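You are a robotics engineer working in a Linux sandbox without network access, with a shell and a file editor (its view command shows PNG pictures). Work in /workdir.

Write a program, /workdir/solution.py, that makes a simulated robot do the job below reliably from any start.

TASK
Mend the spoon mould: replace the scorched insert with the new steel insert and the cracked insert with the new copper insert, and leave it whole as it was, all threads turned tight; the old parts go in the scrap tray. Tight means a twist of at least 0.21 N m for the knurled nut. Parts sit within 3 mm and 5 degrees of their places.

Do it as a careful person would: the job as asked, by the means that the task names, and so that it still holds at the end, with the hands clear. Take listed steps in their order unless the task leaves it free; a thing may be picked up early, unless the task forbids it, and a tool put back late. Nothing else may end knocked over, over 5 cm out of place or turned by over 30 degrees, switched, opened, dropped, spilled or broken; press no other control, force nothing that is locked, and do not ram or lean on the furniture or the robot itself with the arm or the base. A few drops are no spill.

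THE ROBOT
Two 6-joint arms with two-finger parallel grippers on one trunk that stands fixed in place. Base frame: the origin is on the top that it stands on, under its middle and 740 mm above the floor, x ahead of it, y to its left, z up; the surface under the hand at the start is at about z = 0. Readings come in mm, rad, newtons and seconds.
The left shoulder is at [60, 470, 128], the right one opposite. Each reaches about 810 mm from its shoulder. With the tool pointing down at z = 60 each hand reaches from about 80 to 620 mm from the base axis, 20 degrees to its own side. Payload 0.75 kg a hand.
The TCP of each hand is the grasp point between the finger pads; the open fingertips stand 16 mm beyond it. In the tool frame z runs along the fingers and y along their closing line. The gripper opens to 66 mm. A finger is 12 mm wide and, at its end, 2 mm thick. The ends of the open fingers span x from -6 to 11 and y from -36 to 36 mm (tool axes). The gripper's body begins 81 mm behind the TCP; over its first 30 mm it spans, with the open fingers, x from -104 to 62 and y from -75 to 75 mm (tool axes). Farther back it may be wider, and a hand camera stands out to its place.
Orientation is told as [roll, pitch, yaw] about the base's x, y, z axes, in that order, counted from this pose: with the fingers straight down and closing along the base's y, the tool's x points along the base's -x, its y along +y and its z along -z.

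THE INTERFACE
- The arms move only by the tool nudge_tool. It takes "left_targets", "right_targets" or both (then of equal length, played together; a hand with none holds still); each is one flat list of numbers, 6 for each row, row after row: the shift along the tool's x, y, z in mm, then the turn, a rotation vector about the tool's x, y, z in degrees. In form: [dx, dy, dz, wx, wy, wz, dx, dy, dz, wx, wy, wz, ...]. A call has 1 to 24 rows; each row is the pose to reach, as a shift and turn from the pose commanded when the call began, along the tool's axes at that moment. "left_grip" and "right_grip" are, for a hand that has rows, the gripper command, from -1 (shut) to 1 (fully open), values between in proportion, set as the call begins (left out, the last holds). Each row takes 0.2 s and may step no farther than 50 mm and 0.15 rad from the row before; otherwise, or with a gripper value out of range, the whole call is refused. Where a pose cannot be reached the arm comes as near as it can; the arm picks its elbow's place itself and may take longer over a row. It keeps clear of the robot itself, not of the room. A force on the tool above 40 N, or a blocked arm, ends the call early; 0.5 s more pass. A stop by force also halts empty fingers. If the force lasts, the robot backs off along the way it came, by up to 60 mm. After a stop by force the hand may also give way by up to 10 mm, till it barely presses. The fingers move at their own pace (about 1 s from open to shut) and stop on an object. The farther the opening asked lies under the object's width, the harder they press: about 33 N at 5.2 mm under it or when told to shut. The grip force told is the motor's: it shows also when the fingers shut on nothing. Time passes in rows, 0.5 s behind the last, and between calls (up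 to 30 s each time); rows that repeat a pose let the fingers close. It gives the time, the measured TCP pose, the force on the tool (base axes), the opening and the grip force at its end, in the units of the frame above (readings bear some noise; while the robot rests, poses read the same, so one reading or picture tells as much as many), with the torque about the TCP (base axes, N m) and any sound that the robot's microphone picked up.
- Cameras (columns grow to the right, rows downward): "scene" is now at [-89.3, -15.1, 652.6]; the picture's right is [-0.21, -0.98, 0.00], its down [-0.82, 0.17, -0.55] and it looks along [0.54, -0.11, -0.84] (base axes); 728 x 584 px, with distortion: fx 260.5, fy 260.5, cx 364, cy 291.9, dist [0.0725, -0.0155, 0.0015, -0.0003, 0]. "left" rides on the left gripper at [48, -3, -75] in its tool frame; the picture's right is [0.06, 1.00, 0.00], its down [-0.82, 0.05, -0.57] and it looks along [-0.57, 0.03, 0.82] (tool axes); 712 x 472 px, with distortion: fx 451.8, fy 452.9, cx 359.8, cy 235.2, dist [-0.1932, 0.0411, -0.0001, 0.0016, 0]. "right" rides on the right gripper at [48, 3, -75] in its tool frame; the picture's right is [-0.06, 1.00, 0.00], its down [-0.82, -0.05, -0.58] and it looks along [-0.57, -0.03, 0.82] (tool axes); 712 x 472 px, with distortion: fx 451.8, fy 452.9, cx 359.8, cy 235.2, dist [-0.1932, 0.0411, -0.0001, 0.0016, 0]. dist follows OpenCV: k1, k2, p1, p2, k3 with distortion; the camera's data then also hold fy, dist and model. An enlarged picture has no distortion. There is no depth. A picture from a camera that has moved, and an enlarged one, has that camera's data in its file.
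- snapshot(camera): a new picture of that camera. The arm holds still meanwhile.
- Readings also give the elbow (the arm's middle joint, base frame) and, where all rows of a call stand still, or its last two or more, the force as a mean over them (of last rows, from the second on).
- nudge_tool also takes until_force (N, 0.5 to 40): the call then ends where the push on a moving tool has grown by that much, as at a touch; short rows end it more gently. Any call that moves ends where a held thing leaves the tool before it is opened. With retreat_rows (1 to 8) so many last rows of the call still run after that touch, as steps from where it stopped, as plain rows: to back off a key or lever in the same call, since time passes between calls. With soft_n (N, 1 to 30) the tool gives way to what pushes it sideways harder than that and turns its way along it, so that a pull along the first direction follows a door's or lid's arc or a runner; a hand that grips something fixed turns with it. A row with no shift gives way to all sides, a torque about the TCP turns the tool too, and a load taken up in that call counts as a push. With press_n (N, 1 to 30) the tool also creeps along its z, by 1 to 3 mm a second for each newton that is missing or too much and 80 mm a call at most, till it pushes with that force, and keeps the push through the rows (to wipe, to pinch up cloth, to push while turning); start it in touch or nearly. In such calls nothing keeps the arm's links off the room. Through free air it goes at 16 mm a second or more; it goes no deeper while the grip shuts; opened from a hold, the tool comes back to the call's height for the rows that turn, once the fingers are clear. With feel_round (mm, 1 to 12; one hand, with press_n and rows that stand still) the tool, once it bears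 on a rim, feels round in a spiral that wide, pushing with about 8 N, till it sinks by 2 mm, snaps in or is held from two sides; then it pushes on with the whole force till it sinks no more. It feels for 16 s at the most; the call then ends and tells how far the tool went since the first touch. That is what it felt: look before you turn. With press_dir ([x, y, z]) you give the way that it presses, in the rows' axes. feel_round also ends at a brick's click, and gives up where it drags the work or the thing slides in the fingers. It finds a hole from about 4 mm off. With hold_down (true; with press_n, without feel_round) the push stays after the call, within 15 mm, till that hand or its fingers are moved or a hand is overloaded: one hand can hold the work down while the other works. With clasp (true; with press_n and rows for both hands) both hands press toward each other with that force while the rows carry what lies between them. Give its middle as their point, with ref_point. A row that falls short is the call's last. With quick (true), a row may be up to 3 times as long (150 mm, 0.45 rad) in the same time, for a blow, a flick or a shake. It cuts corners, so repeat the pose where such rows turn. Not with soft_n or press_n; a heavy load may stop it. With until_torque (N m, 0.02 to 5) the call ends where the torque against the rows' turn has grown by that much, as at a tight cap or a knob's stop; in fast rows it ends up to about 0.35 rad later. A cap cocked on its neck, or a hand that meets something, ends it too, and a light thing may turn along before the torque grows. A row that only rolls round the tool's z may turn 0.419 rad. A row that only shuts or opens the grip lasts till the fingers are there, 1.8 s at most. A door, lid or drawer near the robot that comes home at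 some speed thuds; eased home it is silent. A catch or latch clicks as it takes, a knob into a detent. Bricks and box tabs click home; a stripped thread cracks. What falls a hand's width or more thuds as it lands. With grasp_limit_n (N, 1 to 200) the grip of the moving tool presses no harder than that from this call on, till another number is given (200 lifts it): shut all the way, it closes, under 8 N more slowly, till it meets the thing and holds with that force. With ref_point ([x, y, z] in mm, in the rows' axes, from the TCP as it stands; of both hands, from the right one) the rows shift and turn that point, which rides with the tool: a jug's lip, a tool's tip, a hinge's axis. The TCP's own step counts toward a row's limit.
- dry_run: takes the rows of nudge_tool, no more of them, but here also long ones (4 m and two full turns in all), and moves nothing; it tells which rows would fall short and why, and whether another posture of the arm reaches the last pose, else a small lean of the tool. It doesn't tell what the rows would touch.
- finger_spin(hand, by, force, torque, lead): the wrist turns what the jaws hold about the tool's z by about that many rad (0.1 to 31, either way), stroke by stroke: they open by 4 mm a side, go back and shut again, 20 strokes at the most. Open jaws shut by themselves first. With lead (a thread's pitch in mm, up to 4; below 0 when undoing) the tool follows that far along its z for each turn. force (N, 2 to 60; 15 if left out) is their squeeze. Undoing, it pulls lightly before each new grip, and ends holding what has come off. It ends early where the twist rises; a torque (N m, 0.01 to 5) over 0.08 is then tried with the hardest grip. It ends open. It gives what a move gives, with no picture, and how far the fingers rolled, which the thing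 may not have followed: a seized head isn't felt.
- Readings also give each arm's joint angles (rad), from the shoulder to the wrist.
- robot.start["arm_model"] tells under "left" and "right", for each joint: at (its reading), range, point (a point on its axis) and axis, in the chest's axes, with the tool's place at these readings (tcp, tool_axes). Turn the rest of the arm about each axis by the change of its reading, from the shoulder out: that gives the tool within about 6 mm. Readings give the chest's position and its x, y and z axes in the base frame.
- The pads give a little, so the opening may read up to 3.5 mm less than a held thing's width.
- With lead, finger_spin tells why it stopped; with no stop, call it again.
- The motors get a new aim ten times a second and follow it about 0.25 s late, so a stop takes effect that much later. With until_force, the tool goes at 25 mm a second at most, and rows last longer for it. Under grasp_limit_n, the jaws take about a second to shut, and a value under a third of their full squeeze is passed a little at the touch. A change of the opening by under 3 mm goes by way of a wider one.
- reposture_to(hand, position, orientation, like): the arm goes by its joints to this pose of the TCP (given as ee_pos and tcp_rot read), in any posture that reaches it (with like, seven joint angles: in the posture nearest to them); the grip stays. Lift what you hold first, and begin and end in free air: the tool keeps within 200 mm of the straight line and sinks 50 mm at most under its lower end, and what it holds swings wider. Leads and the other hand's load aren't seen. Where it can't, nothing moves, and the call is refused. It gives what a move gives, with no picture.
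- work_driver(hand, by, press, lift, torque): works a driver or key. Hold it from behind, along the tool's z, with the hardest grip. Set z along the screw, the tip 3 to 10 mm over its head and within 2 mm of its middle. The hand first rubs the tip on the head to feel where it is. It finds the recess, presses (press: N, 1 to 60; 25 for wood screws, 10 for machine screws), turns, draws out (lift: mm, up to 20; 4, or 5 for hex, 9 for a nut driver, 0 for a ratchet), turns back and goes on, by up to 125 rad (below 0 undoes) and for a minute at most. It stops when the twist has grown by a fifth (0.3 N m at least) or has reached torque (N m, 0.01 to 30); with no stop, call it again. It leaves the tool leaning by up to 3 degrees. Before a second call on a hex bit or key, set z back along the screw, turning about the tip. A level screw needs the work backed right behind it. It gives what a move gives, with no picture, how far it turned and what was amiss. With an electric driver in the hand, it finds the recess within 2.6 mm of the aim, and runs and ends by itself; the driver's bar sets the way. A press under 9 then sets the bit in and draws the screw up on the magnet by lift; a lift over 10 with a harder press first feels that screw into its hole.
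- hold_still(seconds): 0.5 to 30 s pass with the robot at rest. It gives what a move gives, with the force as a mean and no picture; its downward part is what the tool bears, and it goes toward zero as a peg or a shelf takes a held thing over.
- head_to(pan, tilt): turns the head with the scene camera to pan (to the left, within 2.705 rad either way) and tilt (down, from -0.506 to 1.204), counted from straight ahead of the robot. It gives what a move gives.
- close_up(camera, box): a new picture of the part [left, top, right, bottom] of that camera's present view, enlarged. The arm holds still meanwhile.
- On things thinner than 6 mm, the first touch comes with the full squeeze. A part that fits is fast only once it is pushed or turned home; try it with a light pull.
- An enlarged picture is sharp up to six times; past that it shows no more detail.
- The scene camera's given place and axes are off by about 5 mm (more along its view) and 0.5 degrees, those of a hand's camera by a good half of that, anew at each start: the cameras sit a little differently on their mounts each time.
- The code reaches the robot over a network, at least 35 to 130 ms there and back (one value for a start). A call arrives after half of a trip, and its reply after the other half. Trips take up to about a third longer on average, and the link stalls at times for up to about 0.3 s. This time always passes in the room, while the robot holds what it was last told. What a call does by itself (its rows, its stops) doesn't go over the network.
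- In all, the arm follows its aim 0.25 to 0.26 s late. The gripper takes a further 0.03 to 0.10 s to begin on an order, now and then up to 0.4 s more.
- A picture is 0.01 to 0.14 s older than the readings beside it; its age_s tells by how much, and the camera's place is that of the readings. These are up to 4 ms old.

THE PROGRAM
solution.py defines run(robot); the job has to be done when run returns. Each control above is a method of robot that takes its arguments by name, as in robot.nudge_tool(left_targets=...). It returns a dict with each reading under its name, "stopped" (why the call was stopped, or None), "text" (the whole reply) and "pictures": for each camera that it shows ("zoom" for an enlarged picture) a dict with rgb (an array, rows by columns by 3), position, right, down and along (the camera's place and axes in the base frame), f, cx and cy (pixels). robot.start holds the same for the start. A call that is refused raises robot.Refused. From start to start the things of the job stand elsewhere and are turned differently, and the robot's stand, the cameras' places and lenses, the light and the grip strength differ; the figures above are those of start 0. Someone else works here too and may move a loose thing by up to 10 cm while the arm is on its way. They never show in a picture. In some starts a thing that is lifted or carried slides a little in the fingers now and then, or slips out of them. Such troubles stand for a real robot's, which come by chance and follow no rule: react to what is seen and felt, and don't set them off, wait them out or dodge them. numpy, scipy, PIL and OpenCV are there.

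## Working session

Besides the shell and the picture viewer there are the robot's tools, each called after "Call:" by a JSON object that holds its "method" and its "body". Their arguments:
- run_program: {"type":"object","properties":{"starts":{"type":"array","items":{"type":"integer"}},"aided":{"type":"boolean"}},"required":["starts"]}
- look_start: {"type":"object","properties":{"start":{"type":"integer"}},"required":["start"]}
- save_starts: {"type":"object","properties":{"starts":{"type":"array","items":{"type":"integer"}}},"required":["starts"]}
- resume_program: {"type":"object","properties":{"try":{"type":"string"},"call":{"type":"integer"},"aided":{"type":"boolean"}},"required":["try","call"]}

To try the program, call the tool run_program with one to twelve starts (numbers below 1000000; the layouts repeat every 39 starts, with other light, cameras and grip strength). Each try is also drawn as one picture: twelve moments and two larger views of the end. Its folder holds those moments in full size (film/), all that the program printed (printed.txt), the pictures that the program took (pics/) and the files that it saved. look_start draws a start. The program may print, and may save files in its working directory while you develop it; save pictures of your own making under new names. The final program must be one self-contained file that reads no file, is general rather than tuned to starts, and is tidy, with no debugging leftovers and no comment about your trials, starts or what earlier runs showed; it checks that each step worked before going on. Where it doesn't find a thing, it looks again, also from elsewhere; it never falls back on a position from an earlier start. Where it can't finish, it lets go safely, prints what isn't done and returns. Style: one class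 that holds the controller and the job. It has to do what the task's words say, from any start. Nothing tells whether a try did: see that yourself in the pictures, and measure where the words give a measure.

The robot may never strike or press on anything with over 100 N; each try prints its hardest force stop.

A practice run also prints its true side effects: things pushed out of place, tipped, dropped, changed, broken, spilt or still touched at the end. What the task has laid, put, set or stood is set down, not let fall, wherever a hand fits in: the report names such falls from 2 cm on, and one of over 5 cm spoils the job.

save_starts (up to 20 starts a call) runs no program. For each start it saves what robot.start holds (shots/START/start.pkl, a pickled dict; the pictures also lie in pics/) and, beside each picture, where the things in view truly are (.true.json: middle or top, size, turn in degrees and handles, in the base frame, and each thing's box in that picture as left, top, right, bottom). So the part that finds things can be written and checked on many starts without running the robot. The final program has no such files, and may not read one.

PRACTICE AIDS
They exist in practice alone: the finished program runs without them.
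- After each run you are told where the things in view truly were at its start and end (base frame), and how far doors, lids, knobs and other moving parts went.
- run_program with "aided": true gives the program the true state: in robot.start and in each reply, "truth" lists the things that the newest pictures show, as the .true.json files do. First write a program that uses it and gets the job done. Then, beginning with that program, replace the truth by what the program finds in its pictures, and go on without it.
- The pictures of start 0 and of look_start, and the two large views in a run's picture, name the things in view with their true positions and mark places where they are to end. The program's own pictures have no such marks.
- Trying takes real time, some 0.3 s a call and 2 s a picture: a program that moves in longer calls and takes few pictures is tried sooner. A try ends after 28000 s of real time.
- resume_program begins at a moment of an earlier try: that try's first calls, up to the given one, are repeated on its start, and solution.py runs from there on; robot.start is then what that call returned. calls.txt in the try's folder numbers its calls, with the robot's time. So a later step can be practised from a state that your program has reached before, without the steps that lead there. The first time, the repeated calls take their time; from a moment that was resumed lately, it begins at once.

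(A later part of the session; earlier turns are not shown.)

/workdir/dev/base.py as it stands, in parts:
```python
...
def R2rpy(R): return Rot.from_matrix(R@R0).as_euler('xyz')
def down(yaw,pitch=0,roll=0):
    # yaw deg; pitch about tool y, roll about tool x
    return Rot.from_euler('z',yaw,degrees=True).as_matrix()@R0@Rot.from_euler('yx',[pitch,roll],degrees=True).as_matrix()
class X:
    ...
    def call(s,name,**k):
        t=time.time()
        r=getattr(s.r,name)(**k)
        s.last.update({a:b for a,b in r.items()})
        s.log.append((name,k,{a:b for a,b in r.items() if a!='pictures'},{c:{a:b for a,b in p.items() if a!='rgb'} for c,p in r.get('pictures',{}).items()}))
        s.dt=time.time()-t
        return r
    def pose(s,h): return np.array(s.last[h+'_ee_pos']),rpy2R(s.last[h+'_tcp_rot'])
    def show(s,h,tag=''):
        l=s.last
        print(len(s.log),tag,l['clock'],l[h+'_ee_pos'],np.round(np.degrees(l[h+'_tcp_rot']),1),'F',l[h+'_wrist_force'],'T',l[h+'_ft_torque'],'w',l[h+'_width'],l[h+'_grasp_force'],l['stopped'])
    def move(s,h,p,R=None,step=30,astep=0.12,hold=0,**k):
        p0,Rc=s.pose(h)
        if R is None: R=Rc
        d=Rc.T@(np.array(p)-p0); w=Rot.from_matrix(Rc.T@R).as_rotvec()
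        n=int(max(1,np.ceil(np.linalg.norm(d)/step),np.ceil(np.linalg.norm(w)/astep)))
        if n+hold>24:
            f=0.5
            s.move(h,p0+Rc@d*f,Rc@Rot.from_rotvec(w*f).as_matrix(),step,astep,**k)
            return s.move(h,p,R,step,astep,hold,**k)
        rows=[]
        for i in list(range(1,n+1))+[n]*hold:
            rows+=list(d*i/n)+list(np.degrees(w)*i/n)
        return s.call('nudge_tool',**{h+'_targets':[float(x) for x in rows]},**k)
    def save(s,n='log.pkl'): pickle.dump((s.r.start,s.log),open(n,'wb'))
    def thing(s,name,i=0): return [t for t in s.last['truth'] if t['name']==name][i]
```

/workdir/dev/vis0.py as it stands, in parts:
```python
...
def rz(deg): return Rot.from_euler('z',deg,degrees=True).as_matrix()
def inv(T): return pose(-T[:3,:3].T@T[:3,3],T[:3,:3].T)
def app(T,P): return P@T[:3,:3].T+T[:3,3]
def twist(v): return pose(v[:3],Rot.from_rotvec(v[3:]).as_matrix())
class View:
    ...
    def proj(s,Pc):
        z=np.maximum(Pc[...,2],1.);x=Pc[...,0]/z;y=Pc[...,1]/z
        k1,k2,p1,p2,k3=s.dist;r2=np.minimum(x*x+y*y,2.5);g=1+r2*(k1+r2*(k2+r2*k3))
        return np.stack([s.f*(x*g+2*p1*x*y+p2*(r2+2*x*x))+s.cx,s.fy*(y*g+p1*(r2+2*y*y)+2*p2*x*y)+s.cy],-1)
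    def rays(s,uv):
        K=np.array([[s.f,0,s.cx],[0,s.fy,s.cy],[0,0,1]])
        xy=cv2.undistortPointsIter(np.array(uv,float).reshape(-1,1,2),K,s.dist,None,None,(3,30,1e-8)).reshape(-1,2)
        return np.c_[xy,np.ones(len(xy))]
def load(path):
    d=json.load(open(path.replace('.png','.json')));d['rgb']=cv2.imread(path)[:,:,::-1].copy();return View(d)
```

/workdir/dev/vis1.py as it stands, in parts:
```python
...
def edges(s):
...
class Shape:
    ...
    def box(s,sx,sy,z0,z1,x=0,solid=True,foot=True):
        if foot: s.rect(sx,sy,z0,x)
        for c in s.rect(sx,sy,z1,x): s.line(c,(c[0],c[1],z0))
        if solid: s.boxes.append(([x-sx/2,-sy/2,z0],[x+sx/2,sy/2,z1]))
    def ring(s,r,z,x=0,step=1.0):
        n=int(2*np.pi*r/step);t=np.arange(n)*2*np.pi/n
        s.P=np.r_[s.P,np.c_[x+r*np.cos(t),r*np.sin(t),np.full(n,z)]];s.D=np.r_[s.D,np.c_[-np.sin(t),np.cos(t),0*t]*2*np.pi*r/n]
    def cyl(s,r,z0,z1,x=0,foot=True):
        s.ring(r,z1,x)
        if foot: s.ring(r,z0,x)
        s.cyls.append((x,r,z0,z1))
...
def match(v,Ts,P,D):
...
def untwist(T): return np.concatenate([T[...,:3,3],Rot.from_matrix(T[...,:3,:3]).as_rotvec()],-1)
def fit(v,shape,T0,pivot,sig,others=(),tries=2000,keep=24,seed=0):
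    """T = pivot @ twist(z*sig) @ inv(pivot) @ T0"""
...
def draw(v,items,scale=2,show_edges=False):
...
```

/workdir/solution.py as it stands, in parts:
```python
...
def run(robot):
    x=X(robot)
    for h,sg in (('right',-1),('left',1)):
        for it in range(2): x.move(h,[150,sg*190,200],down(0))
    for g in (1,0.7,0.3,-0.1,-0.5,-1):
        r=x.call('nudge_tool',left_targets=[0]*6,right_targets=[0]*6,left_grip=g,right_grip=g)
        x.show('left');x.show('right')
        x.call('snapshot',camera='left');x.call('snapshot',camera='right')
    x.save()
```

View /workdir/dev/m.png

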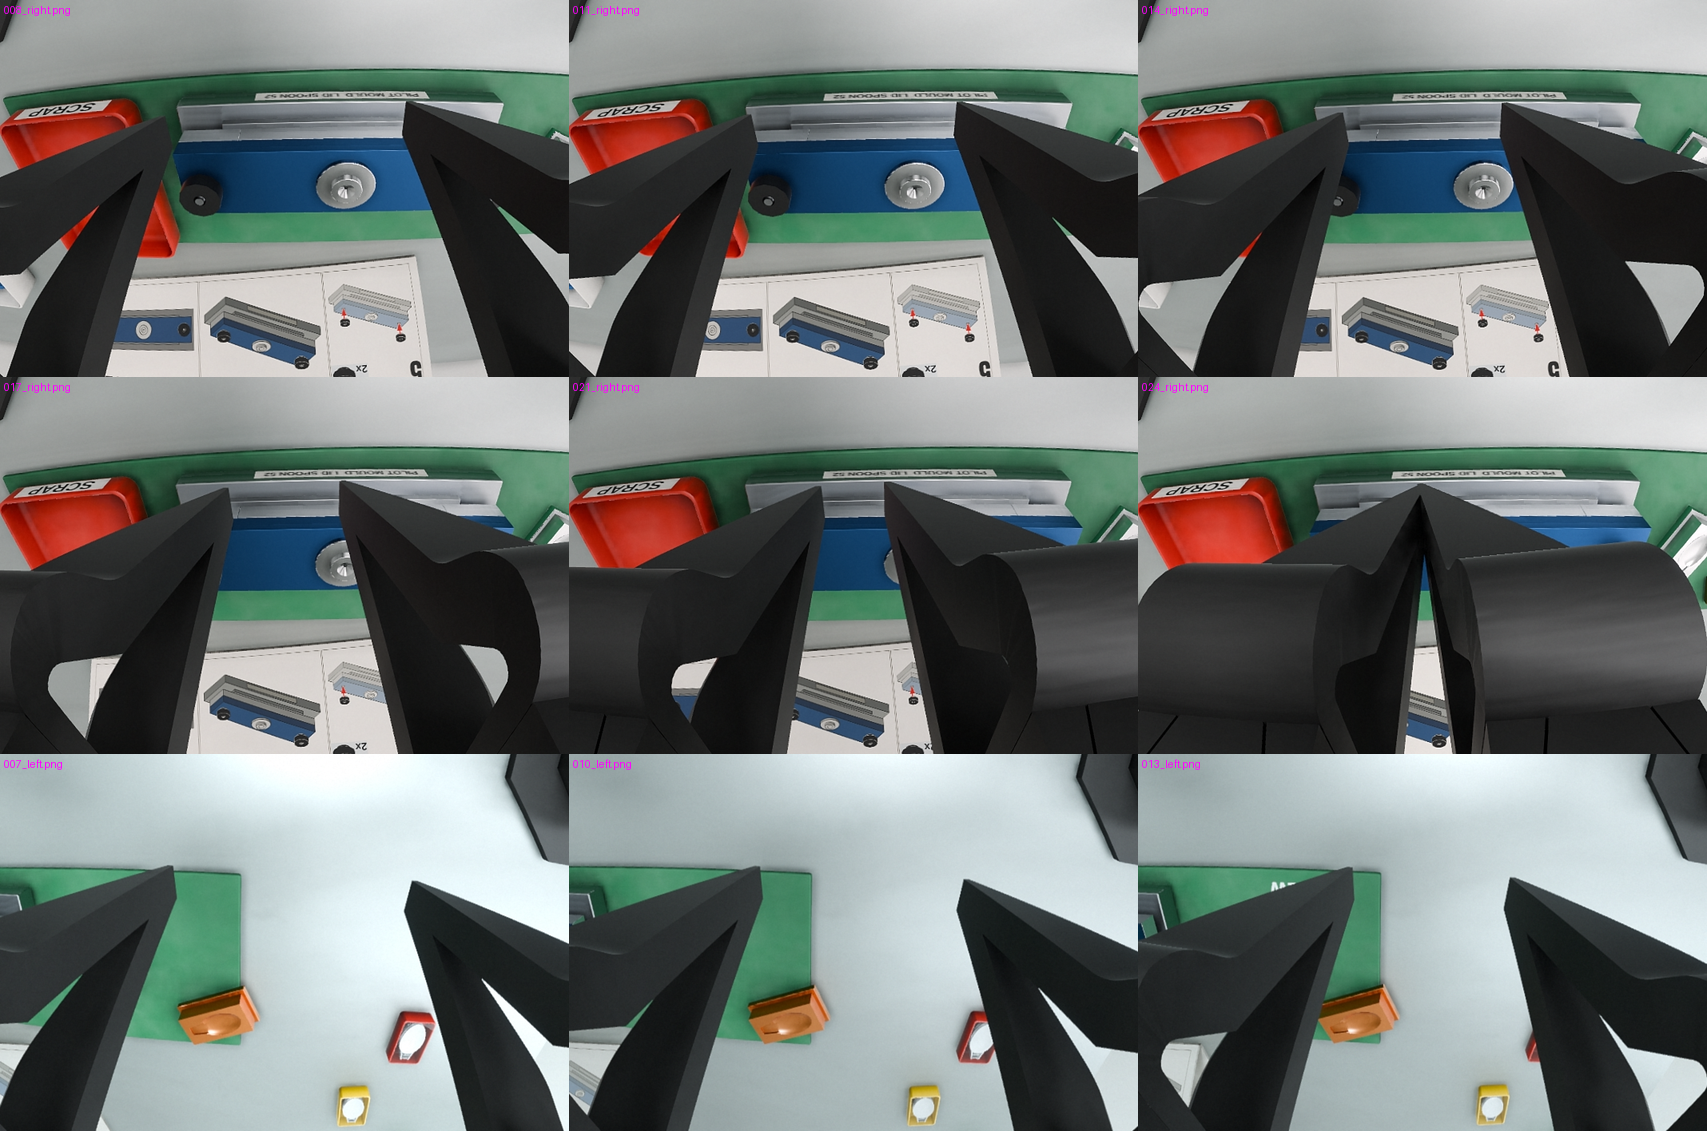

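```bash
cd /workdir/dev; cat > fing.py <<'EOF'
from vis1 import *
from base import rpy2R
from scipy.optimize import least_squares
import glob
def mount(h):
    s=1 if h=='right' else -1
    al=np.array([-0.5736,-0.0343*s,0.8184]);ri=np.array([-0.0598*s,0.9982,0]);al/=np.linalg.norm(al);ri-=al*(al@ri);ri/=np.linalg.norm(ri)
    return pose([47.65,2.9*s,-75.9 if h=='right' else -75.3],np.array([ri,np.cross(al,ri),al]).T)
views=[]
for s in range(20):
    d=pickle.load(open(f'../shots/{s}/start.pkl','rb'))
    for h in ('left','right'): views.append((View(d['pictures'][h]),h,66.,(s,h)))
for h in ('left','right'):
    for f,w in zip(sorted(glob.glob(f'../runs/004_start6/pics/*_{h}.png'))[1:6],[66,56.1,42.9,29.7,16.5]): views.append((load(f),h,w,(6,h)))
v=views[1][0]
def bp(uv,y):
    M=mount('right');r=v.rays(uv)@M[:3,:3].T;t=(np.array(y)-M[1,3])/r[:,1];return M[:3,3]+r*t[:,None]
print(bp([(208,150),(216,187),(135,472),(0,228)],[-33,-33,-34,-45]).round(1))
print(bp([(502,131),(498,168),(583,472),(712,208)],[33,33,34,45]).round(1))
EOF
python3 fing.py
```

```text
[[  9.5 -33.   14.1]
 [  0.5 -33.   13.3]
 [-12.8 -34.  -47.5]
 [ 22.5 -45.  -34.4]]
[[  7.7  33.   19.7]
 [ -1.8  33.   19.7]
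 [-21.5  34.  -45.1]
 [ 19.6  45.  -33.8]]
```

```bash
cd /workdir/dev; cat >> fing.py <<'EOF'
for v,*_ in views: edges(v)
def fshape(p,w):
    s=Shape()
    for sg in (-1,1):
        A=[p[0],sg*(w/2+p[1]),p[2]];B=[p[3],sg*(w/2+p[1]),p[4]];C=[p[5],sg*(w/2+p[6]),-45];A2=[p[0],sg*(w/2+p[1]+p[9]),p[2]];O=[p[7],sg*(w/2+p[8]),-25]
        for a,b,n in ((A,B,14),(B,C,50),(A2,O,50)):
            a=np.array(a);b=np.array(b);t=(np.arange(n)+1.5)/(n+2)
            s.P=np.r_[s.P,a+np.outer(t,b-a)];s.D=np.r_[s.D,np.tile((b-a)/n,(n,1))]
    return s
p=np.array([8.6,0,16.9,-0.6,16.5,-17,1,18.5,10,2.])
keys=sorted({k for *_,k in views});Z={k:np.zeros(6) for k in keys}
sig=np.array([2,2,2,.3,.3,.3])*np.r_[1,1,1,[np.pi/180]*3]
for v,h,w,k in views[:40]:
    T,sc,sd=fit(v,fshape(p,w),inv(mount(h)),np.eye(4),[2,2,2,.3,.3,.3],tries=1000)
    Z[k]=untwist(T@mount(h))/sig
def T_(z,h): return twist(z*sig)@inv(mount(h))
for s in (3,2,1.5,1,1):
    M=[]
    for v,h,w,k in views:
        sh=fshape(p,w);Pc,uv,n,r,d2,wt,seen=match(v,T_(Z[k],h)[None],sh.P,sh.D)
        M.append((uv[0]+n[0]*r[0][:,None],n[0],np.sqrt(wt[0]/(1+d2[0]/s**2)**2),np.mean(wt[0]*np.exp(-d2[0]/2))))
    def res(x):
        out=[x[10:],[(x[1])*3]];c={}
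        for (v,h,w,k),(e,n,wt,_) in zip(views,M):
            if w not in c: c[w]=fshape(x[:10],w).P
            i=keys.index(k);uv=v.proj(app(T_(x[10+6*i:16+6*i],h),c[w]))
            out.append(((e-uv)*n).sum(1)*wt)
        return np.concatenate(out)
    x=least_squares(res,np.r_[p,np.concatenate([Z[k] for k in keys])],max_nfev=3).x
    p=x[:10];Z={k:x[10+6*i:16+6*i] for i,k in enumerate(keys)}
    print(s,p.round(2),np.round([m[3] for m in M],2))
for h in ('left','right'):
    A=np.array([untwist(inv(T_(Z[k],h))@inv(mount(h))) for k in keys if k[1]==h]);B=np.array([inv(T_(Z[k],h))[:3,3]-mount(h)[:3,3] for k in keys if k[1]==h])
    print(h,B.mean(0).round(2),B.std(0).round(2),np.degrees(A[:,3:]).mean(0).round(2),np.degrees(A[:,3:]).std(0).round(2))
    print(B.round(1).T)
from PIL import Image
Image.fromarray(np.vstack([np.hstack([draw(views[i][0],[(fshape(p,views[i][2]),T_(Z[views[i][3]],views[i][1]))],1) for i in r]) for r in ((0,1,3),(42,47,48))])).save('m.png')
EOF
time python3 fing.py
```

```text
[[  9.5 -33.   14.1]
 [  0.5 -33.   13.3]
 [-12.8 -34.  -47.5]
 [ 22.5 -45.  -34.4]]
[[  7.7  33.   19.7]
 [ -1.8  33.   19.7]
 [-21.5  34.  -45.1]
 [ 19.6  45.  -33.8]]
3 [  8.74   0.15  15.97  -1.18  16.06 -15.04   1.65  18.32  13.91   1.62] [0.43 0.47 0.56 0.68 0.64 0.42 0.4  0.46 0.53 0.63 0.42 0.5  0.4  0.47
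 0.46 0.49 0.42 0.42 0.4  0.5  0.41 0.46 0.4  0.4  0.45 0.57 0.45 0.4
 0.44 0.6  0.37 0.42 0.69 0.54 0.47 0.4  0.45 0.47 0.38 0.7  0.38 0.35
 0.3  0.27 0.2  0.47 0.43 0.38 0.31 0.25]
2 [  8.51   0.18  16.21  -1.4   16.34 -15.85   2.25  17.76  16.41   2.03] [0.93 0.85 0.93 0.96 0.81 0.83 0.86 0.86 0.83 0.79 0.84 0.86 0.9  0.83
 0.93 0.93 0.86 0.84 0.91 0.82 0.89 0.64 0.92 0.73 0.89 0.86 0.91 0.78
 0.77 0.87 0.86 0.86 0.95 0.86 0.84 0.85 0.85 0.84 0.83 0.85 0.89 0.69
 0.48 0.37 0.31 0.84 0.69 0.53 0.41 0.33]
1.5 [  8.47   0.18  16.22  -1.43  16.34 -16.92   2.85  17.43  17.67   2.21] [0.99 0.93 0.99 0.97 0.84 0.92 0.98 0.96 0.93 0.9  0.98 0.94 0.98 0.93
 0.98 0.97 0.94 0.95 0.98 0.9  0.98 0.69 0.99 0.85 0.97 0.96 0.98 0.93
 0.95 0.95 0.96 0.97 0.99 0.95 0.94 0.97 0.96 0.96 0.94 0.96 0.97 0.83
 0.61 0.47 0.45 0.95 0.82 0.65 0.52 0.4 ]
1 [  8.45   0.16  16.15  -1.42  16.27 -18.17   3.52  17.29  18.17   2.36] [0.99 0.93 0.99 0.96 0.89 0.97 0.99 0.96 0.96 0.9  0.99 0.95 0.98 0.93
 0.97 0.97 0.95 0.96 0.99 0.91 0.98 0.76 0.99 0.96 0.98 0.97 0.99 0.96
 0.98 0.97 0.97 0.98 0.98 0.96 0.96 0.96 0.98 0.98 0.95 0.95 0.97 0.87
 0.66 0.55 0.53 0.94 0.87 0.69 0.6  0.49]
1 [  8.43   0.16  16.14  -1.41  16.25 -19.12   4.01  17.2   18.5    2.42] [0.99 0.93 0.99 0.96 0.95 0.97 0.99 0.97 0.97 0.91 0.99 0.96 0.98 0.94
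 0.97 0.97 0.94 0.96 0.99 0.91 0.98 0.94 0.98 0.97 0.99 0.97 0.99 0.96
 0.98 0.97 0.98 0.98 0.98 0.96 0.96 0.96 0.98 0.97 0.96 0.94 0.97 0.91
 0.7  0.58 0.55 0.95 0.91 0.72 0.64 0.53]
left [ 0.56  0.11 -0.47] [2.03 1.62 1.8 ] [-0.01  0.04 -0.08] [0.24 0.14 0.17]
[[ 0.4 -1.6 -1.4  2.4 -2.3  0.5  0.7 -0.3 -0.1  1.   1.7  1.9  0.5  2.4
   0.   6.2 -3.9  0.1  1.5  1.3]
 [-0.5  0.9 -2.2  2.2  2.4  2.1 -0.7 -3.3 -1.1  1.4  2.3  1.  -1.3  1.2
  -1.8 -0.2  1.5  0.5 -1.3 -0.8]
 [ 1.2 -1.  -4.   0.4 -1.8 -0.8  0.8  2.9  1.9  1.1 -2.4  0.8 -1.9 -1.2
  -1.4 -4.1  0.7 -1.2  0.1  0.3]]
right [-0.56  0.15  0.48] [1.86 1.72 2.8 ] [-0.04 -0.04  0.05] [0.2  0.17 0.19]
[[ 0.1 -2.1  1.3  1.3 -2.4 -0.5 -1.9 -2.4  3.  -1.4 -1.3  1.9 -0.1  0.7
  -2.4  1.  -0.8 -0.7  0.6 -5.3]
 [ 1.2  0.4 -1.4  1.7  4.  -2.1  0.7  1.5 -2.6 -1.5 -0.6 -0.3  0.1 -1.6
   3.1  2.3 -1.5 -0.3 -0.7  0.5]
 [-1.   3.8 -0.8 -4.7  3.2 -3.7  0.7  2.  -0.5  5.7  3.4  1.2 -0.4 -2.7
  -2.1  2.5 -2.1  2.3 -1.7  4.4]]
real	0m28.471s
user	0m30.690s
sys	0m1.741s
```

View /workdir/dev/m.png

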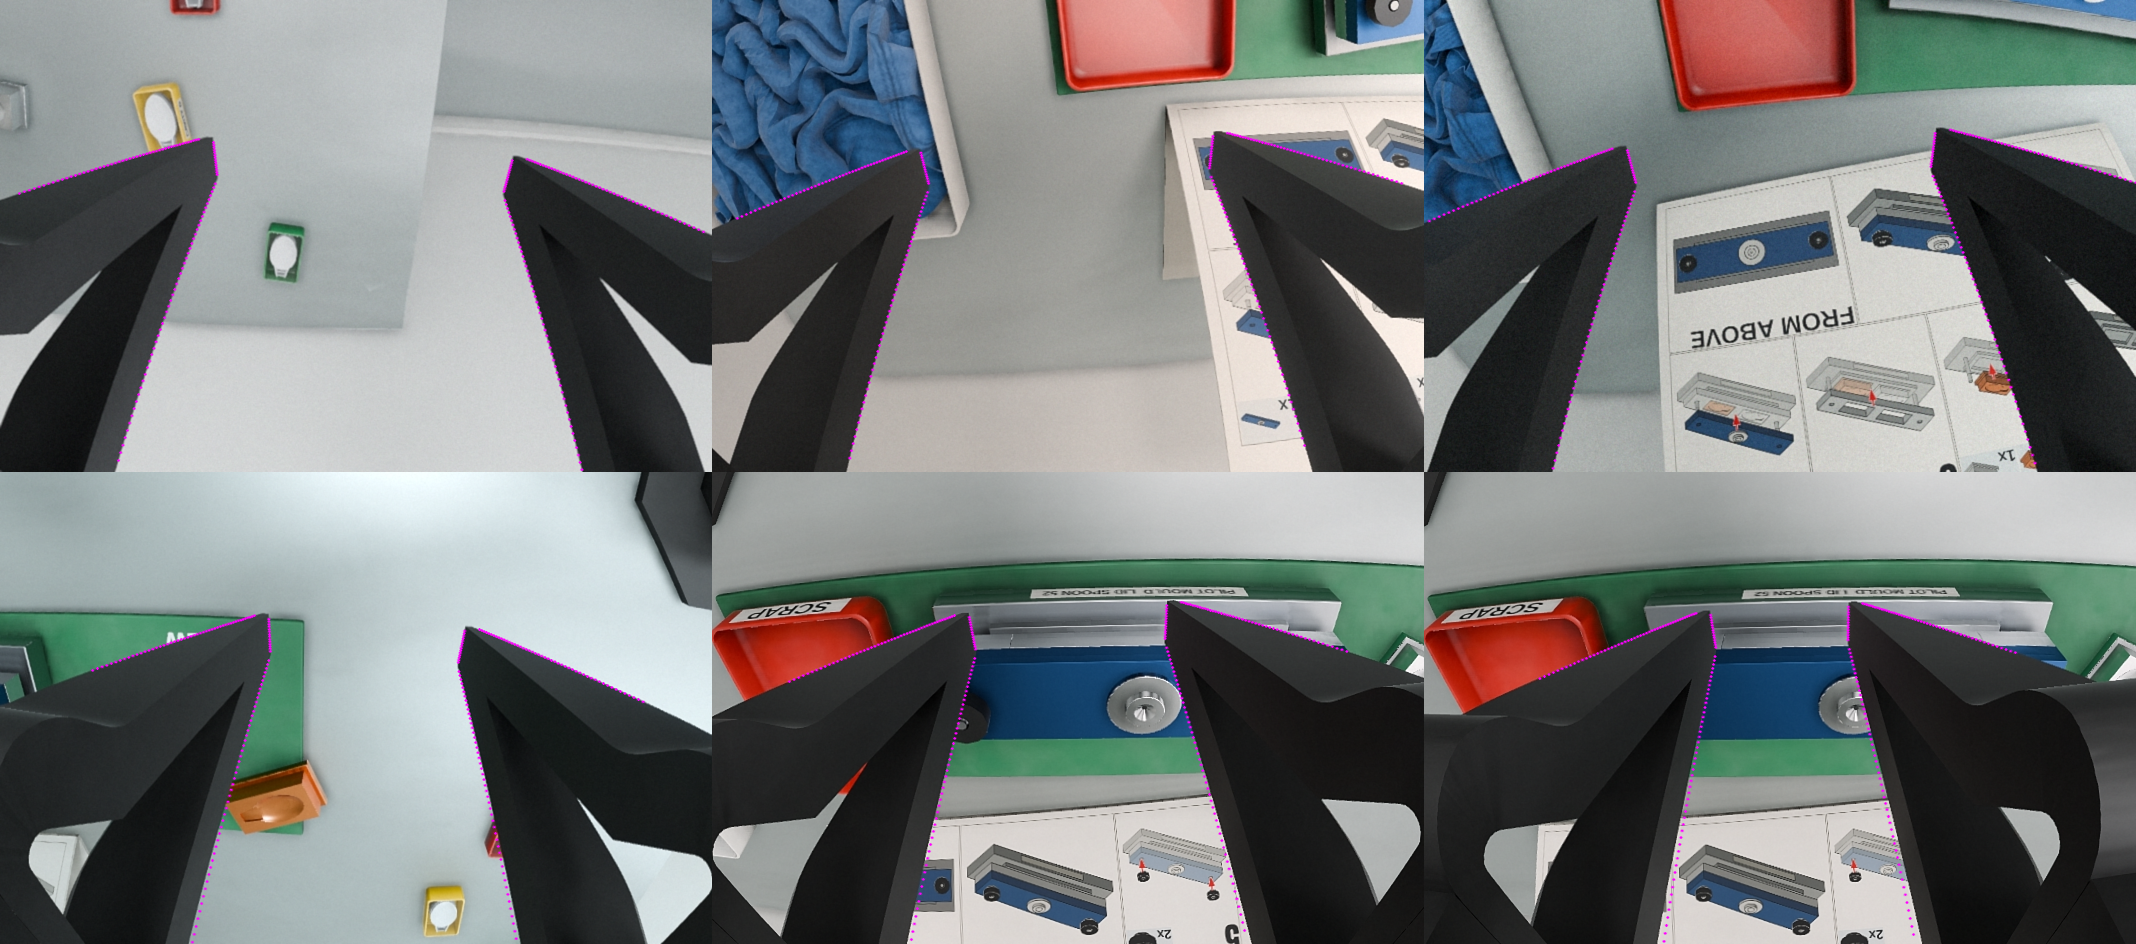

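```bash
cd /workdir/dev; sed -i 's/^p=np.array(\[8.6.*/p=np.array([8.43,0.1,16.1,-1.4,16.2,-23,6.5,17.2,18.5,2.3])/; s/for s in (3,2,1.5,1,1):/for s in (4,4,3,3,2,2,1.5,1.5,1,1,1):/; s/np.sqrt(wt\[0\]\/(1+d2\[0\]\/s\*\*2)\*\*2),/np.sqrt(wt[0]\/(1+d2[0]\/s**2)**2)*(1 if w==66 else 2),/; s/max_nfev=3/max_nfev=6/; s/print(s,p.round(2),np.round(\[m\[3\] for m in M\],2))/print(s,p.round(2),np.round([m[3] for m in M],2)[-10:],np.mean([m[3] for m in M][:40]))/' fing.py; time python3 fing.py
```

```text
[[  9.5 -33.   14.1]
 [  0.5 -33.   13.3]
 [-12.8 -34.  -47.5]
 [ 22.5 -45.  -34.4]]
[[  7.7  33.   19.7]
 [ -1.8  33.   19.7]
 [-21.5  34.  -45.1]
 [ 19.6  45.  -33.8]]
4 [  8.67   0.03  15.95  -1.23  16.   -23.58   6.33  16.92  19.72   2.13] [0.83 0.81 0.79 0.8  0.4  0.81 0.81 0.81 0.8  0.76] 0.8317345246455272
4 [ 8.680e+00  1.000e-02  1.571e+01 -1.210e+00  1.579e+01 -2.346e+01
  6.260e+00  1.682e+01  1.991e+01  2.190e+00] [0.92 0.94 0.93 0.87 0.48 0.94 0.92 0.93 0.93 0.84] 0.9553797444518694
3 [  8.67   0.03  15.74  -1.23  15.83 -23.48   6.27  16.81  19.91   2.17] [0.92 0.95 0.93 0.86 0.5  0.94 0.93 0.94 0.92 0.81] 0.9571472111420295
3 [  8.67   0.03  15.75  -1.23  15.84 -23.49   6.28  16.81  19.92   2.16] [0.92 0.95 0.94 0.86 0.49 0.94 0.93 0.93 0.92 0.82] 0.957155344675391
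2 [  8.64   0.07  15.87  -1.29  15.95 -23.6    6.33  16.82  19.91   2.09] [0.92 0.95 0.94 0.86 0.48 0.94 0.93 0.93 0.92 0.82] 0.9571591638848034
2 [  8.63   0.09  15.91  -1.32  15.99 -23.66   6.36  16.81  19.92   2.07] [0.92 0.95 0.94 0.88 0.45 0.94 0.94 0.93 0.93 0.85] 0.9565671941918648
1.5 [  8.6    0.13  16.03  -1.38  16.1  -23.74   6.41  16.81  19.92   2.  ] [0.92 0.95 0.94 0.89 0.43 0.94 0.94 0.93 0.94 0.87] 0.9563292600776989
1.5 [  8.58   0.14  16.07  -1.4   16.14 -23.77   6.42  16.81  19.92   1.98] [0.92 0.95 0.94 0.9  0.41 0.93 0.95 0.93 0.95 0.89] 0.9557358301034956
1 [  8.55   0.18  16.18  -1.46  16.25 -23.82   6.45  16.81  19.92   1.94] [0.92 0.95 0.94 0.91 0.4  0.93 0.95 0.93 0.95 0.9 ] 0.9555453485278816
1 [  8.53   0.19  16.21  -1.48  16.28 -23.84   6.46  16.81  19.93   1.95] [0.92 0.95 0.94 0.91 0.38 0.92 0.95 0.93 0.95 0.91] 0.9552237608839761
1 [  8.53   0.19  16.22  -1.48  16.29 -23.84   6.46  16.81  19.93   1.96] [0.92 0.95 0.94 0.92 0.37 0.92 0.95 0.93 0.95 0.91] 0.9550212268534459
left [ 0.6  -0.35 -0.47] [2.16 1.88 1.82] [-0.21  0.01 -0.18] [0.19 0.12 0.16]
[[ 0.4 -1.7 -1.6  2.6 -2.5  0.6  0.9 -0.4 -0.1  1.1  1.9  2.1  0.5  2.6
  -0.   6.6 -4.1  0.1  1.6  1.3]
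 [-1.1  0.5 -3.   2.1  2.3  1.9 -1.5 -4.3 -1.7  1.1  2.2  0.7 -1.9  1.
  -2.5 -0.8  1.3  0.  -2.  -1.4]
 [ 1.2 -1.1 -4.   0.5 -1.8 -0.8  0.7  3.1  2.   1.1 -2.4  0.8 -1.9 -1.2
  -1.4 -4.1  0.7 -1.3  0.1  0.3]]
right [-0.6   0.62  0.47] [1.98 1.98 2.83] [ 0.17 -0.01  0.15] [0.17 0.15 0.17]
[[ 0.1 -2.2  1.3  1.3 -2.6 -0.5 -1.9 -2.5  3.2 -1.4 -1.3  2.1 -0.1  0.8
  -2.6  1.1 -0.8 -0.7  0.6 -5.6]
 [ 1.9  0.9 -1.1  2.5  5.1 -2.   1.3  2.1 -2.6 -1.2 -0.2  0.2  0.5 -1.4
   4.   3.1 -1.3  0.1 -0.4  1. ]
 [-1.   3.8 -0.8 -4.7  3.3 -3.8  0.5  2.1 -0.5  5.7  3.4  1.3 -0.4 -2.8
  -2.1  2.6 -2.1  2.3 -1.8  4.5]]
real	1m8.622s
user	1m18.172s
sys	0m2.278s
```

```bash
cd /workdir/dev; sed -i 's/(1 if w==66 else 2)/(1 if w==66 else 0.01)/; s/for s in (4,4,3,3,2,2,1.5,1.5,1,1,1):/for s in (3,2,1.5,1,1,1):/; s/\[(x\[1\])\*3\]/[x[1]*10]/' fing.py; time python3 fing.py | tail -15
```

```text
1 [  8.42  -0.04  15.58  -1.12  15.68 -20.36   4.66  17.38  17.85   3.32] [0.97 0.95 0.75 0.55 0.6  0.95 0.95 0.75 0.61 0.47] 0.9666090665101311
left [ 0.56 -0.03 -0.48] [2.02 1.69 1.8 ] [-0.08  0.04 -0.11] [0.22 0.13 0.17]
[[ 0.3 -1.6 -1.4  2.4 -2.3  0.6  0.9 -0.3 -0.1  1.   1.8  1.9  0.5  2.4
   0.   6.2 -3.8  0.1  1.5  1.2]
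 [-0.7  0.8 -2.4  2.2  2.3  2.  -1.  -3.6 -1.3  1.3  2.2  0.9 -1.4  1.2
  -2.  -0.4  1.4  0.3 -1.5 -1. ]
 [ 1.2 -1.  -4.   0.4 -1.7 -0.8  0.9  2.9  1.9  1.1 -2.4  0.8 -1.9 -1.2
  -1.4 -4.2  0.8 -1.2  0.   0.3]]
right [-0.56  0.28  0.48] [1.86 1.8  2.8 ] [ 0.03 -0.04  0.08] [0.18 0.17 0.18]
[[ 0.1 -2.1  1.3  1.3 -2.4 -0.5 -1.8 -2.4  2.9 -1.4 -1.3  1.9 -0.1  0.8
  -2.4  1.  -0.8 -0.7  0.6 -5.3]
 [ 1.4  0.6 -1.3  1.9  4.3 -2.1  0.9  1.6 -2.6 -1.4 -0.5 -0.1  0.2 -1.5
   3.3  2.5 -1.5 -0.1 -0.6  0.6]
 [-1.   3.8 -0.8 -4.7  3.2 -3.7  0.9  2.1 -0.6  5.6  3.3  1.2 -0.3 -2.7
  -2.   2.4 -2.   2.3 -1.7  4.5]]
real	0m41.010s
user	0m46.121s
sys	0m1.613s
```

```bash
cd /workdir/dev; cat > ex.py <<'EOF'
def mount(h):
    s=1 if h=='right' else -1
    al=np.array([-0.5736,-0.0343*s,0.8184]);ri=np.array([-0.0598*s,0.9982,0]);al/=np.linalg.norm(al);ri-=al*(al@ri);ri/=np.linalg.norm(ri)
    return pose([47.65,2.9*s,-75.6],np.array([ri,np.cross(al,ri),al]).T)
def fshape(w):
    p=[8.43,0.16,16.14,-1.41,16.25,-19.12,4.01,17.2,18.5,2.42]
    s=Shape()
    for sg in (-1,1):
        A=[p[0],sg*(w/2+p[1]),p[2]];B=[p[3],sg*(w/2+p[1]),p[4]];C=[p[5],sg*(w/2+p[6]),-45];A2=[p[0],sg*(w/2+p[1]+p[9]),p[2]];O=[p[7],sg*(w/2+p[8]),-25]
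        for a,b,n in ((A,B,14),(B,C,50),(A2,O,50)):
            a=np.array(a);b=np.array(b);t=(np.arange(n)+1.5)/(n+2)
            s.P=np.r_[s.P,a+np.outer(t,b-a)];s.D=np.r_[s.D,np.tile((b-a)/n,(n,1))]
    return s
def fmask(v,cam,w):
    m=np.zeros((v.h,v.w),np.uint8)
    for sg in (-1,1):
        P=np.array([[-23.8,6.4,-45],[-12.6,3.3,-14.4],[-1.4,0.1,16.2],[8.5,0.1,16.2],[8.5,2.2,16.2],[12.6,11,-4.4],[16.8,19.9,-25]]);P[:,1]=sg*(P[:,1]+w/2)
        uv=v.proj(app(inv(cam),P));ex=v.w*(sg+1)/2+sg*50
        cv2.fillPoly(m,[np.round(np.r_[uv,[[ex,uv[-1,1]-15],[ex,v.h+50]]]).astype(np.int32)],1)
    v.mask=cv2.dilate(m,np.ones((7,7),np.uint8))>0
def assembled(nuts=(-102,102)):
    s=Shape();s.box(250,90,0,20);s.box(180,60,20,29);s.box(240,56,29,45);s.box(240,56,45,61)
    s.cyl(20,61,64,foot=False);s.cyl(10,64,70,foot=False)
    for x in nuts: s.cyl(14.7,66,78,x);s.ring(3,79,x)
    return s
class Y(X):
    def __init__(s,robot,cam=None):
        X.__init__(s,robot);s.cam={};s.dp={h:np.zeros(3) for h in ('left','right')};s.dR={h:np.eye(3) for h in ('left','right')}
        for h in ('left','right'):
            if cam: s.cam[h]=np.array(cam[h]);continue
            v=View(robot.start['pictures'][h]);edges(v)
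            T,sc,sd=fit(v,fshape(66),inv(mount(h)),np.eye(4),[2,2,2,.3,.3,.3],tries=1000);s.cam[h]=inv(T);print(h,'mount',sc,(inv(T)[:3,3]-mount(h)[:3,3]).round(1))
    def true(s,h):
        p,R=s.pose(h);return pose(p+s.dp[h],s.dR[h]@R)
    def look(s,h,shape,M,sig=(3,3,3,2,2,2),upd=True):
        v=View(s.call('snapshot',camera=h)['pictures'][h]);fmask(v,s.cam[h],s.last[h+'_width']);edges(v)
        T,sc,sd=fit(v,shape,inv(s.true(h)@s.cam[h])@M,inv(s.cam[h]),sig)
        W=M@inv(T)@inv(s.cam[h]);p,R=s.pose(h)
        print('look',round(sc,2),'true',W[:3,3].round(1),np.degrees(R2rpy(W[:3,:3])).round(1),'dp',(W[:3,3]-p).round(1),np.degrees(Rot.from_matrix(W[:3,:3]@R.T).as_rotvec()).round(2))
        if upd: s.dp[h]=W[:3,3]-p;s.dR[h]=W[:3,:3]@R.T
    def go(s,h,p,R=None,n=3,**k):
        if R is None: R=s.true(h)[:3,:3]
        for i in range(n):
            r=s.move(h,np.array(p)-s.dp[h],s.dR[h].T@R,**k)
            if r['stopped']: break
        s.show(h,f'go {np.round(p,1)} true {s.true(h)[:3,3].round(1)}')
    def grip(s,h,w,**k):
        s.call('nudge_tool',**{h+'_targets':[0]*6,h+'_grip':float(w/33-1)},**k);s.show(h,'grip')
EOF
cat > mk.sh <<'EOF'
#!/bin/bash
cd /workdir/dev; (cat base.py vis0.py; tail -n +2 vis1.py; cat ex.py; cat) > ../solution.py
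EOF
chmod +x mk.sh; ./mk.sh <<'EOF'
def run(robot):
    x=Y(robot);h='right'
    try:
        m=x.thing('mould bolster');M=pose(m['centre'][:2]+[6],rz(m['yaw']))
        n=app(M,np.array([102,0,80.]))
        x.go(h,n+[-30,0,70],down(0),n=2);x.look(h,assembled(),M,(5,5,5,3,3,3))
        for yaw in (-60,0,60,120,60):
            x.go(h,n+[0,0,25],down(yaw));x.look(h,assembled(),M)
        x.grip(h,44)
        x.go(h,n,down(60),step=8);x.look(h,assembled(),M,upd=False)
        for i in range(6):
            r=x.call('finger_spin',hand=h,by=-20,force=25,lead=-1.25);print(r['text'].split('right_ee_pos')[0][:0],[(k,v) for k,v in r.items() if not k.startswith(('left','right','truth','text','chest','head'))]);x.show(h,f'spin {x.dt}')
            if i==0: print(r['text'])
            r=x.call('snapshot',camera=h);print([t for t in r['truth'] if 'nut' in t['name']])
            if x.last[h+'_grasp_force']>3: break
    finally: x.save()
EOF
```

```text
(no output)
```

Call:
{"method": "run_program", "body": {"starts": [6], "aided": true}}

```text
start 6: the program ran to its end; ended at 527 s after 40 calls; force stops 0; side effects: none; picture: runs/005_start6/film.png
truly, at the start (base frame, mm): mould bolster middle [267.0, -149.0, 45.0], turned -90.0 degrees; steel insert middle [295.0, 53.0, 17.0], turned 159.0 degrees; copper insert middle [344.0, 149.0, 17.0], turned 114.0 degrees; retainer frame middle [267.0, -149.0, 43.0], turned -90.0 degrees; sprue plate middle [267.0, -149.0, 63.0], turned -90.0 degrees; knurled nut middle [267.0, -47.0, 75.0], turned -90.0 degrees; knurled nut middle [268.0, -251.0, 75.0], turned -90.0 degrees; mould scrap top [306.0, -376.0, 10.0], turned -89.0 degrees; scrap tray middle [306.0, -376.0, 21.0], turned -89.0 degrees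; red spoon case middle [367.0, 350.0, 10.0], turned 178.0 degrees; mould leaflet middle [550.0, -245.0, 133.0], turned -82.0 degrees; yellow spoon case middle [488.0, 310.0, 10.0], turned -174.0 degrees; green spoon case middle [627.0, 410.0, 10.0], turned 172.0 degrees; blue t-shirt middle [331.0, -700.0, 22.0], its own corners (two of the hem, then the upper outer ends) [[491.0, -810.0, 40.0], [221.0, -801.0, 34.0], [174.0, -678.0, 20.0], [469.0, -654.0, 36.0]], the middle of its top edge [297.0, -576.0, 44.0], 23% lying open; laundry basket middle [335.0, -700.0, 25.0], turned -90.0 degrees; service board middle [303.0, -141.0, 3.0], turned -89.0 degrees
truly, at the end (base frame, mm): mould bolster middle [267.0, -148.0, 45.0], turned -90.0 degrees; steel insert middle [295.0, 53.0, 17.0], turned 159.0 degrees; copper insert middle [344.0, 149.0, 17.0], turned 114.0 degrees; retainer frame middle [267.0, -148.0, 43.0], turned -89.0 degrees; sprue plate middle [267.0, -148.0, 63.0], turned -89.0 degrees; knurled nut middle [267.0, -46.0, 75.0], turned -90.0 degrees; knurled nut middle [267.0, -250.0, 83.0], turned -96.0 degrees; mould scrap top [306.0, -376.0, 10.0], turned -89.0 degrees; service board middle [303.0, -141.0, 3.0], turned -89.0 degrees; scrap tray middle [306.0, -376.0, 21.0], turned -89.0 degrees; mould leaflet middle [550.0, -245.0, 133.0], turned -82.0 degrees; red spoon case middle [367.0, 350.0, 10.0], turned 178.0 degrees; yellow spoon case middle [488.0, 310.0, 10.0], turned -174.0 degrees; green spoon case middle [627.0, 410.0, 10.0], turned 172.0 degrees
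rokes', 5), ('pictures', {})]
31 spin 194.43488669395447 227.0 [262.0, -250.0, 87.7] [  -1.2   -3.5 -170.7] F [-0.8, -1.8, -0.9] T [0.12, -0.05, -0.02] w 66.0 0.1 None
[{'name': 'knurled nut', 'centre': [267.0, -46.0, 75.0], 'size': [30.0, 30.0, 17.0], 'yaw': -90.0, 'tilt': 0, 'foot_top_z': [67.0, 84.0]}, {'name': 'knurled nut', 'centre': [268.0, -250.0, 78.0], 'size': [30.0, 30.0, 17.0], 'yaw': -33.0, 'tilt': 0, 'foot_top_z': [70.0, 87.0]}]
 [('stopped', None), ('clock', 290.4), ('fingers rolled', -9.599), ('strokes', 4), ('pictures', {})]
33 spin 135.9937026500702 290.4 [260.6, -250.7, 92.0] [  -1.1   -4.  -162.6] F [-0.8, -2.3, -0.4] T [0.08, -0.02, 0.0] w 66.0 0.2 None
[{'name': 'knurled nut', 'centre': [267.0, -46.0, 75.0], 'size': [30.0, 30.0, 17.0], 'yaw': -90.0, 'tilt': 0, 'foot_top_z': [67.0, 84.0]}, {'name': 'knurled nut', 'centre': [268.0, -250.0, 80.0], 'size': [30.0, 30.0, 17.0], 'yaw': 160.0, 'tilt': 0, 'foot_top_z': [71.0, 89.0]}]
 [('stopped', None), ('clock', 384.8), ('fingers rolled', -5.393), ('strokes', 5), ('pictures', {})]
35 spin 205.55208683013916 384.8 [262.0, -251.2, 88.6] [   0.7   -4.4 -155.5] F [-0.7, -1.5, 1.5] T [-0.19, 0.1, 0.04] w 66.0 0.0 None
[{'name': 'knurled nut', 'centre': [267.0, -46.0, 75.0], 'size': [30.0, 30.0, 17.0], 'yaw': -90.0, 'tilt': 0, 'foot_top_z': [67.0, 84.0]}, {'name': 'knurled nut', 'centre': [267.0, -250.0, 81.0], 'size': [30.0, 30.0, 17.0], 'yaw': 140.0, 'tilt': 0, 'foot_top_z': [73.0, 90.0]}]
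 [('stopped', None), ('clock', 455.3), ('fingers rolled', -11.711), ('strokes', 5), ('pictures', {})]
37 spin 145.94678115844727 455.3 [263.4, -249.3, 90.4] [   0.3   -4.5 -153.7] F [-1.3, -0.8, 0.1] T [0.1, 0.0, -0.02] w 63.0 0.1 None
[{'name': 'knurled nut', 'centre': [267.0, -46.0, 75.0], 'size': [30.0, 30.0, 17.0], 'yaw': -90.0, 'tilt': 0, 'foot_top_z': [67.0, 84.0]}, {'name': 'knurled nut', 'centre': [268.0, -250.0, 83.0], 'size': [30.0, 30.0, 17.0], 'yaw': 93.0, 'tilt': 0, 'foot_top_z': [74.0, 91.0]}]
 [('stopped', None), ('clock', 527.4), ('fingers rolled', -9.25), ('strokes', 4), ('pictures', {})]
39 spin 140.16028785705566 527.4 [261.5, -249.5, 89.7] [   1.5   -4.  -165.1] F [0.3, -1.7, -0.9] T [0.16, -0.06, 0.0] w 65.5 0.0 None
[{'name': 'knurled nut', 'centre': [267.0, -46.0, 75.0], 'size': [30.0, 30.0, 17.0], 'yaw': -90.0, 'tilt': 0, 'foot_top_z': [67.0, 84.0]}, {'name': 'knurled nut', 'centre': [267.0, -250.0, 83.0], 'size': [30.0, 30.0, 17.0], 'yaw': -96.0, 'tilt': 0, 'foot_top_z': [74.0, 91.0]}]
```

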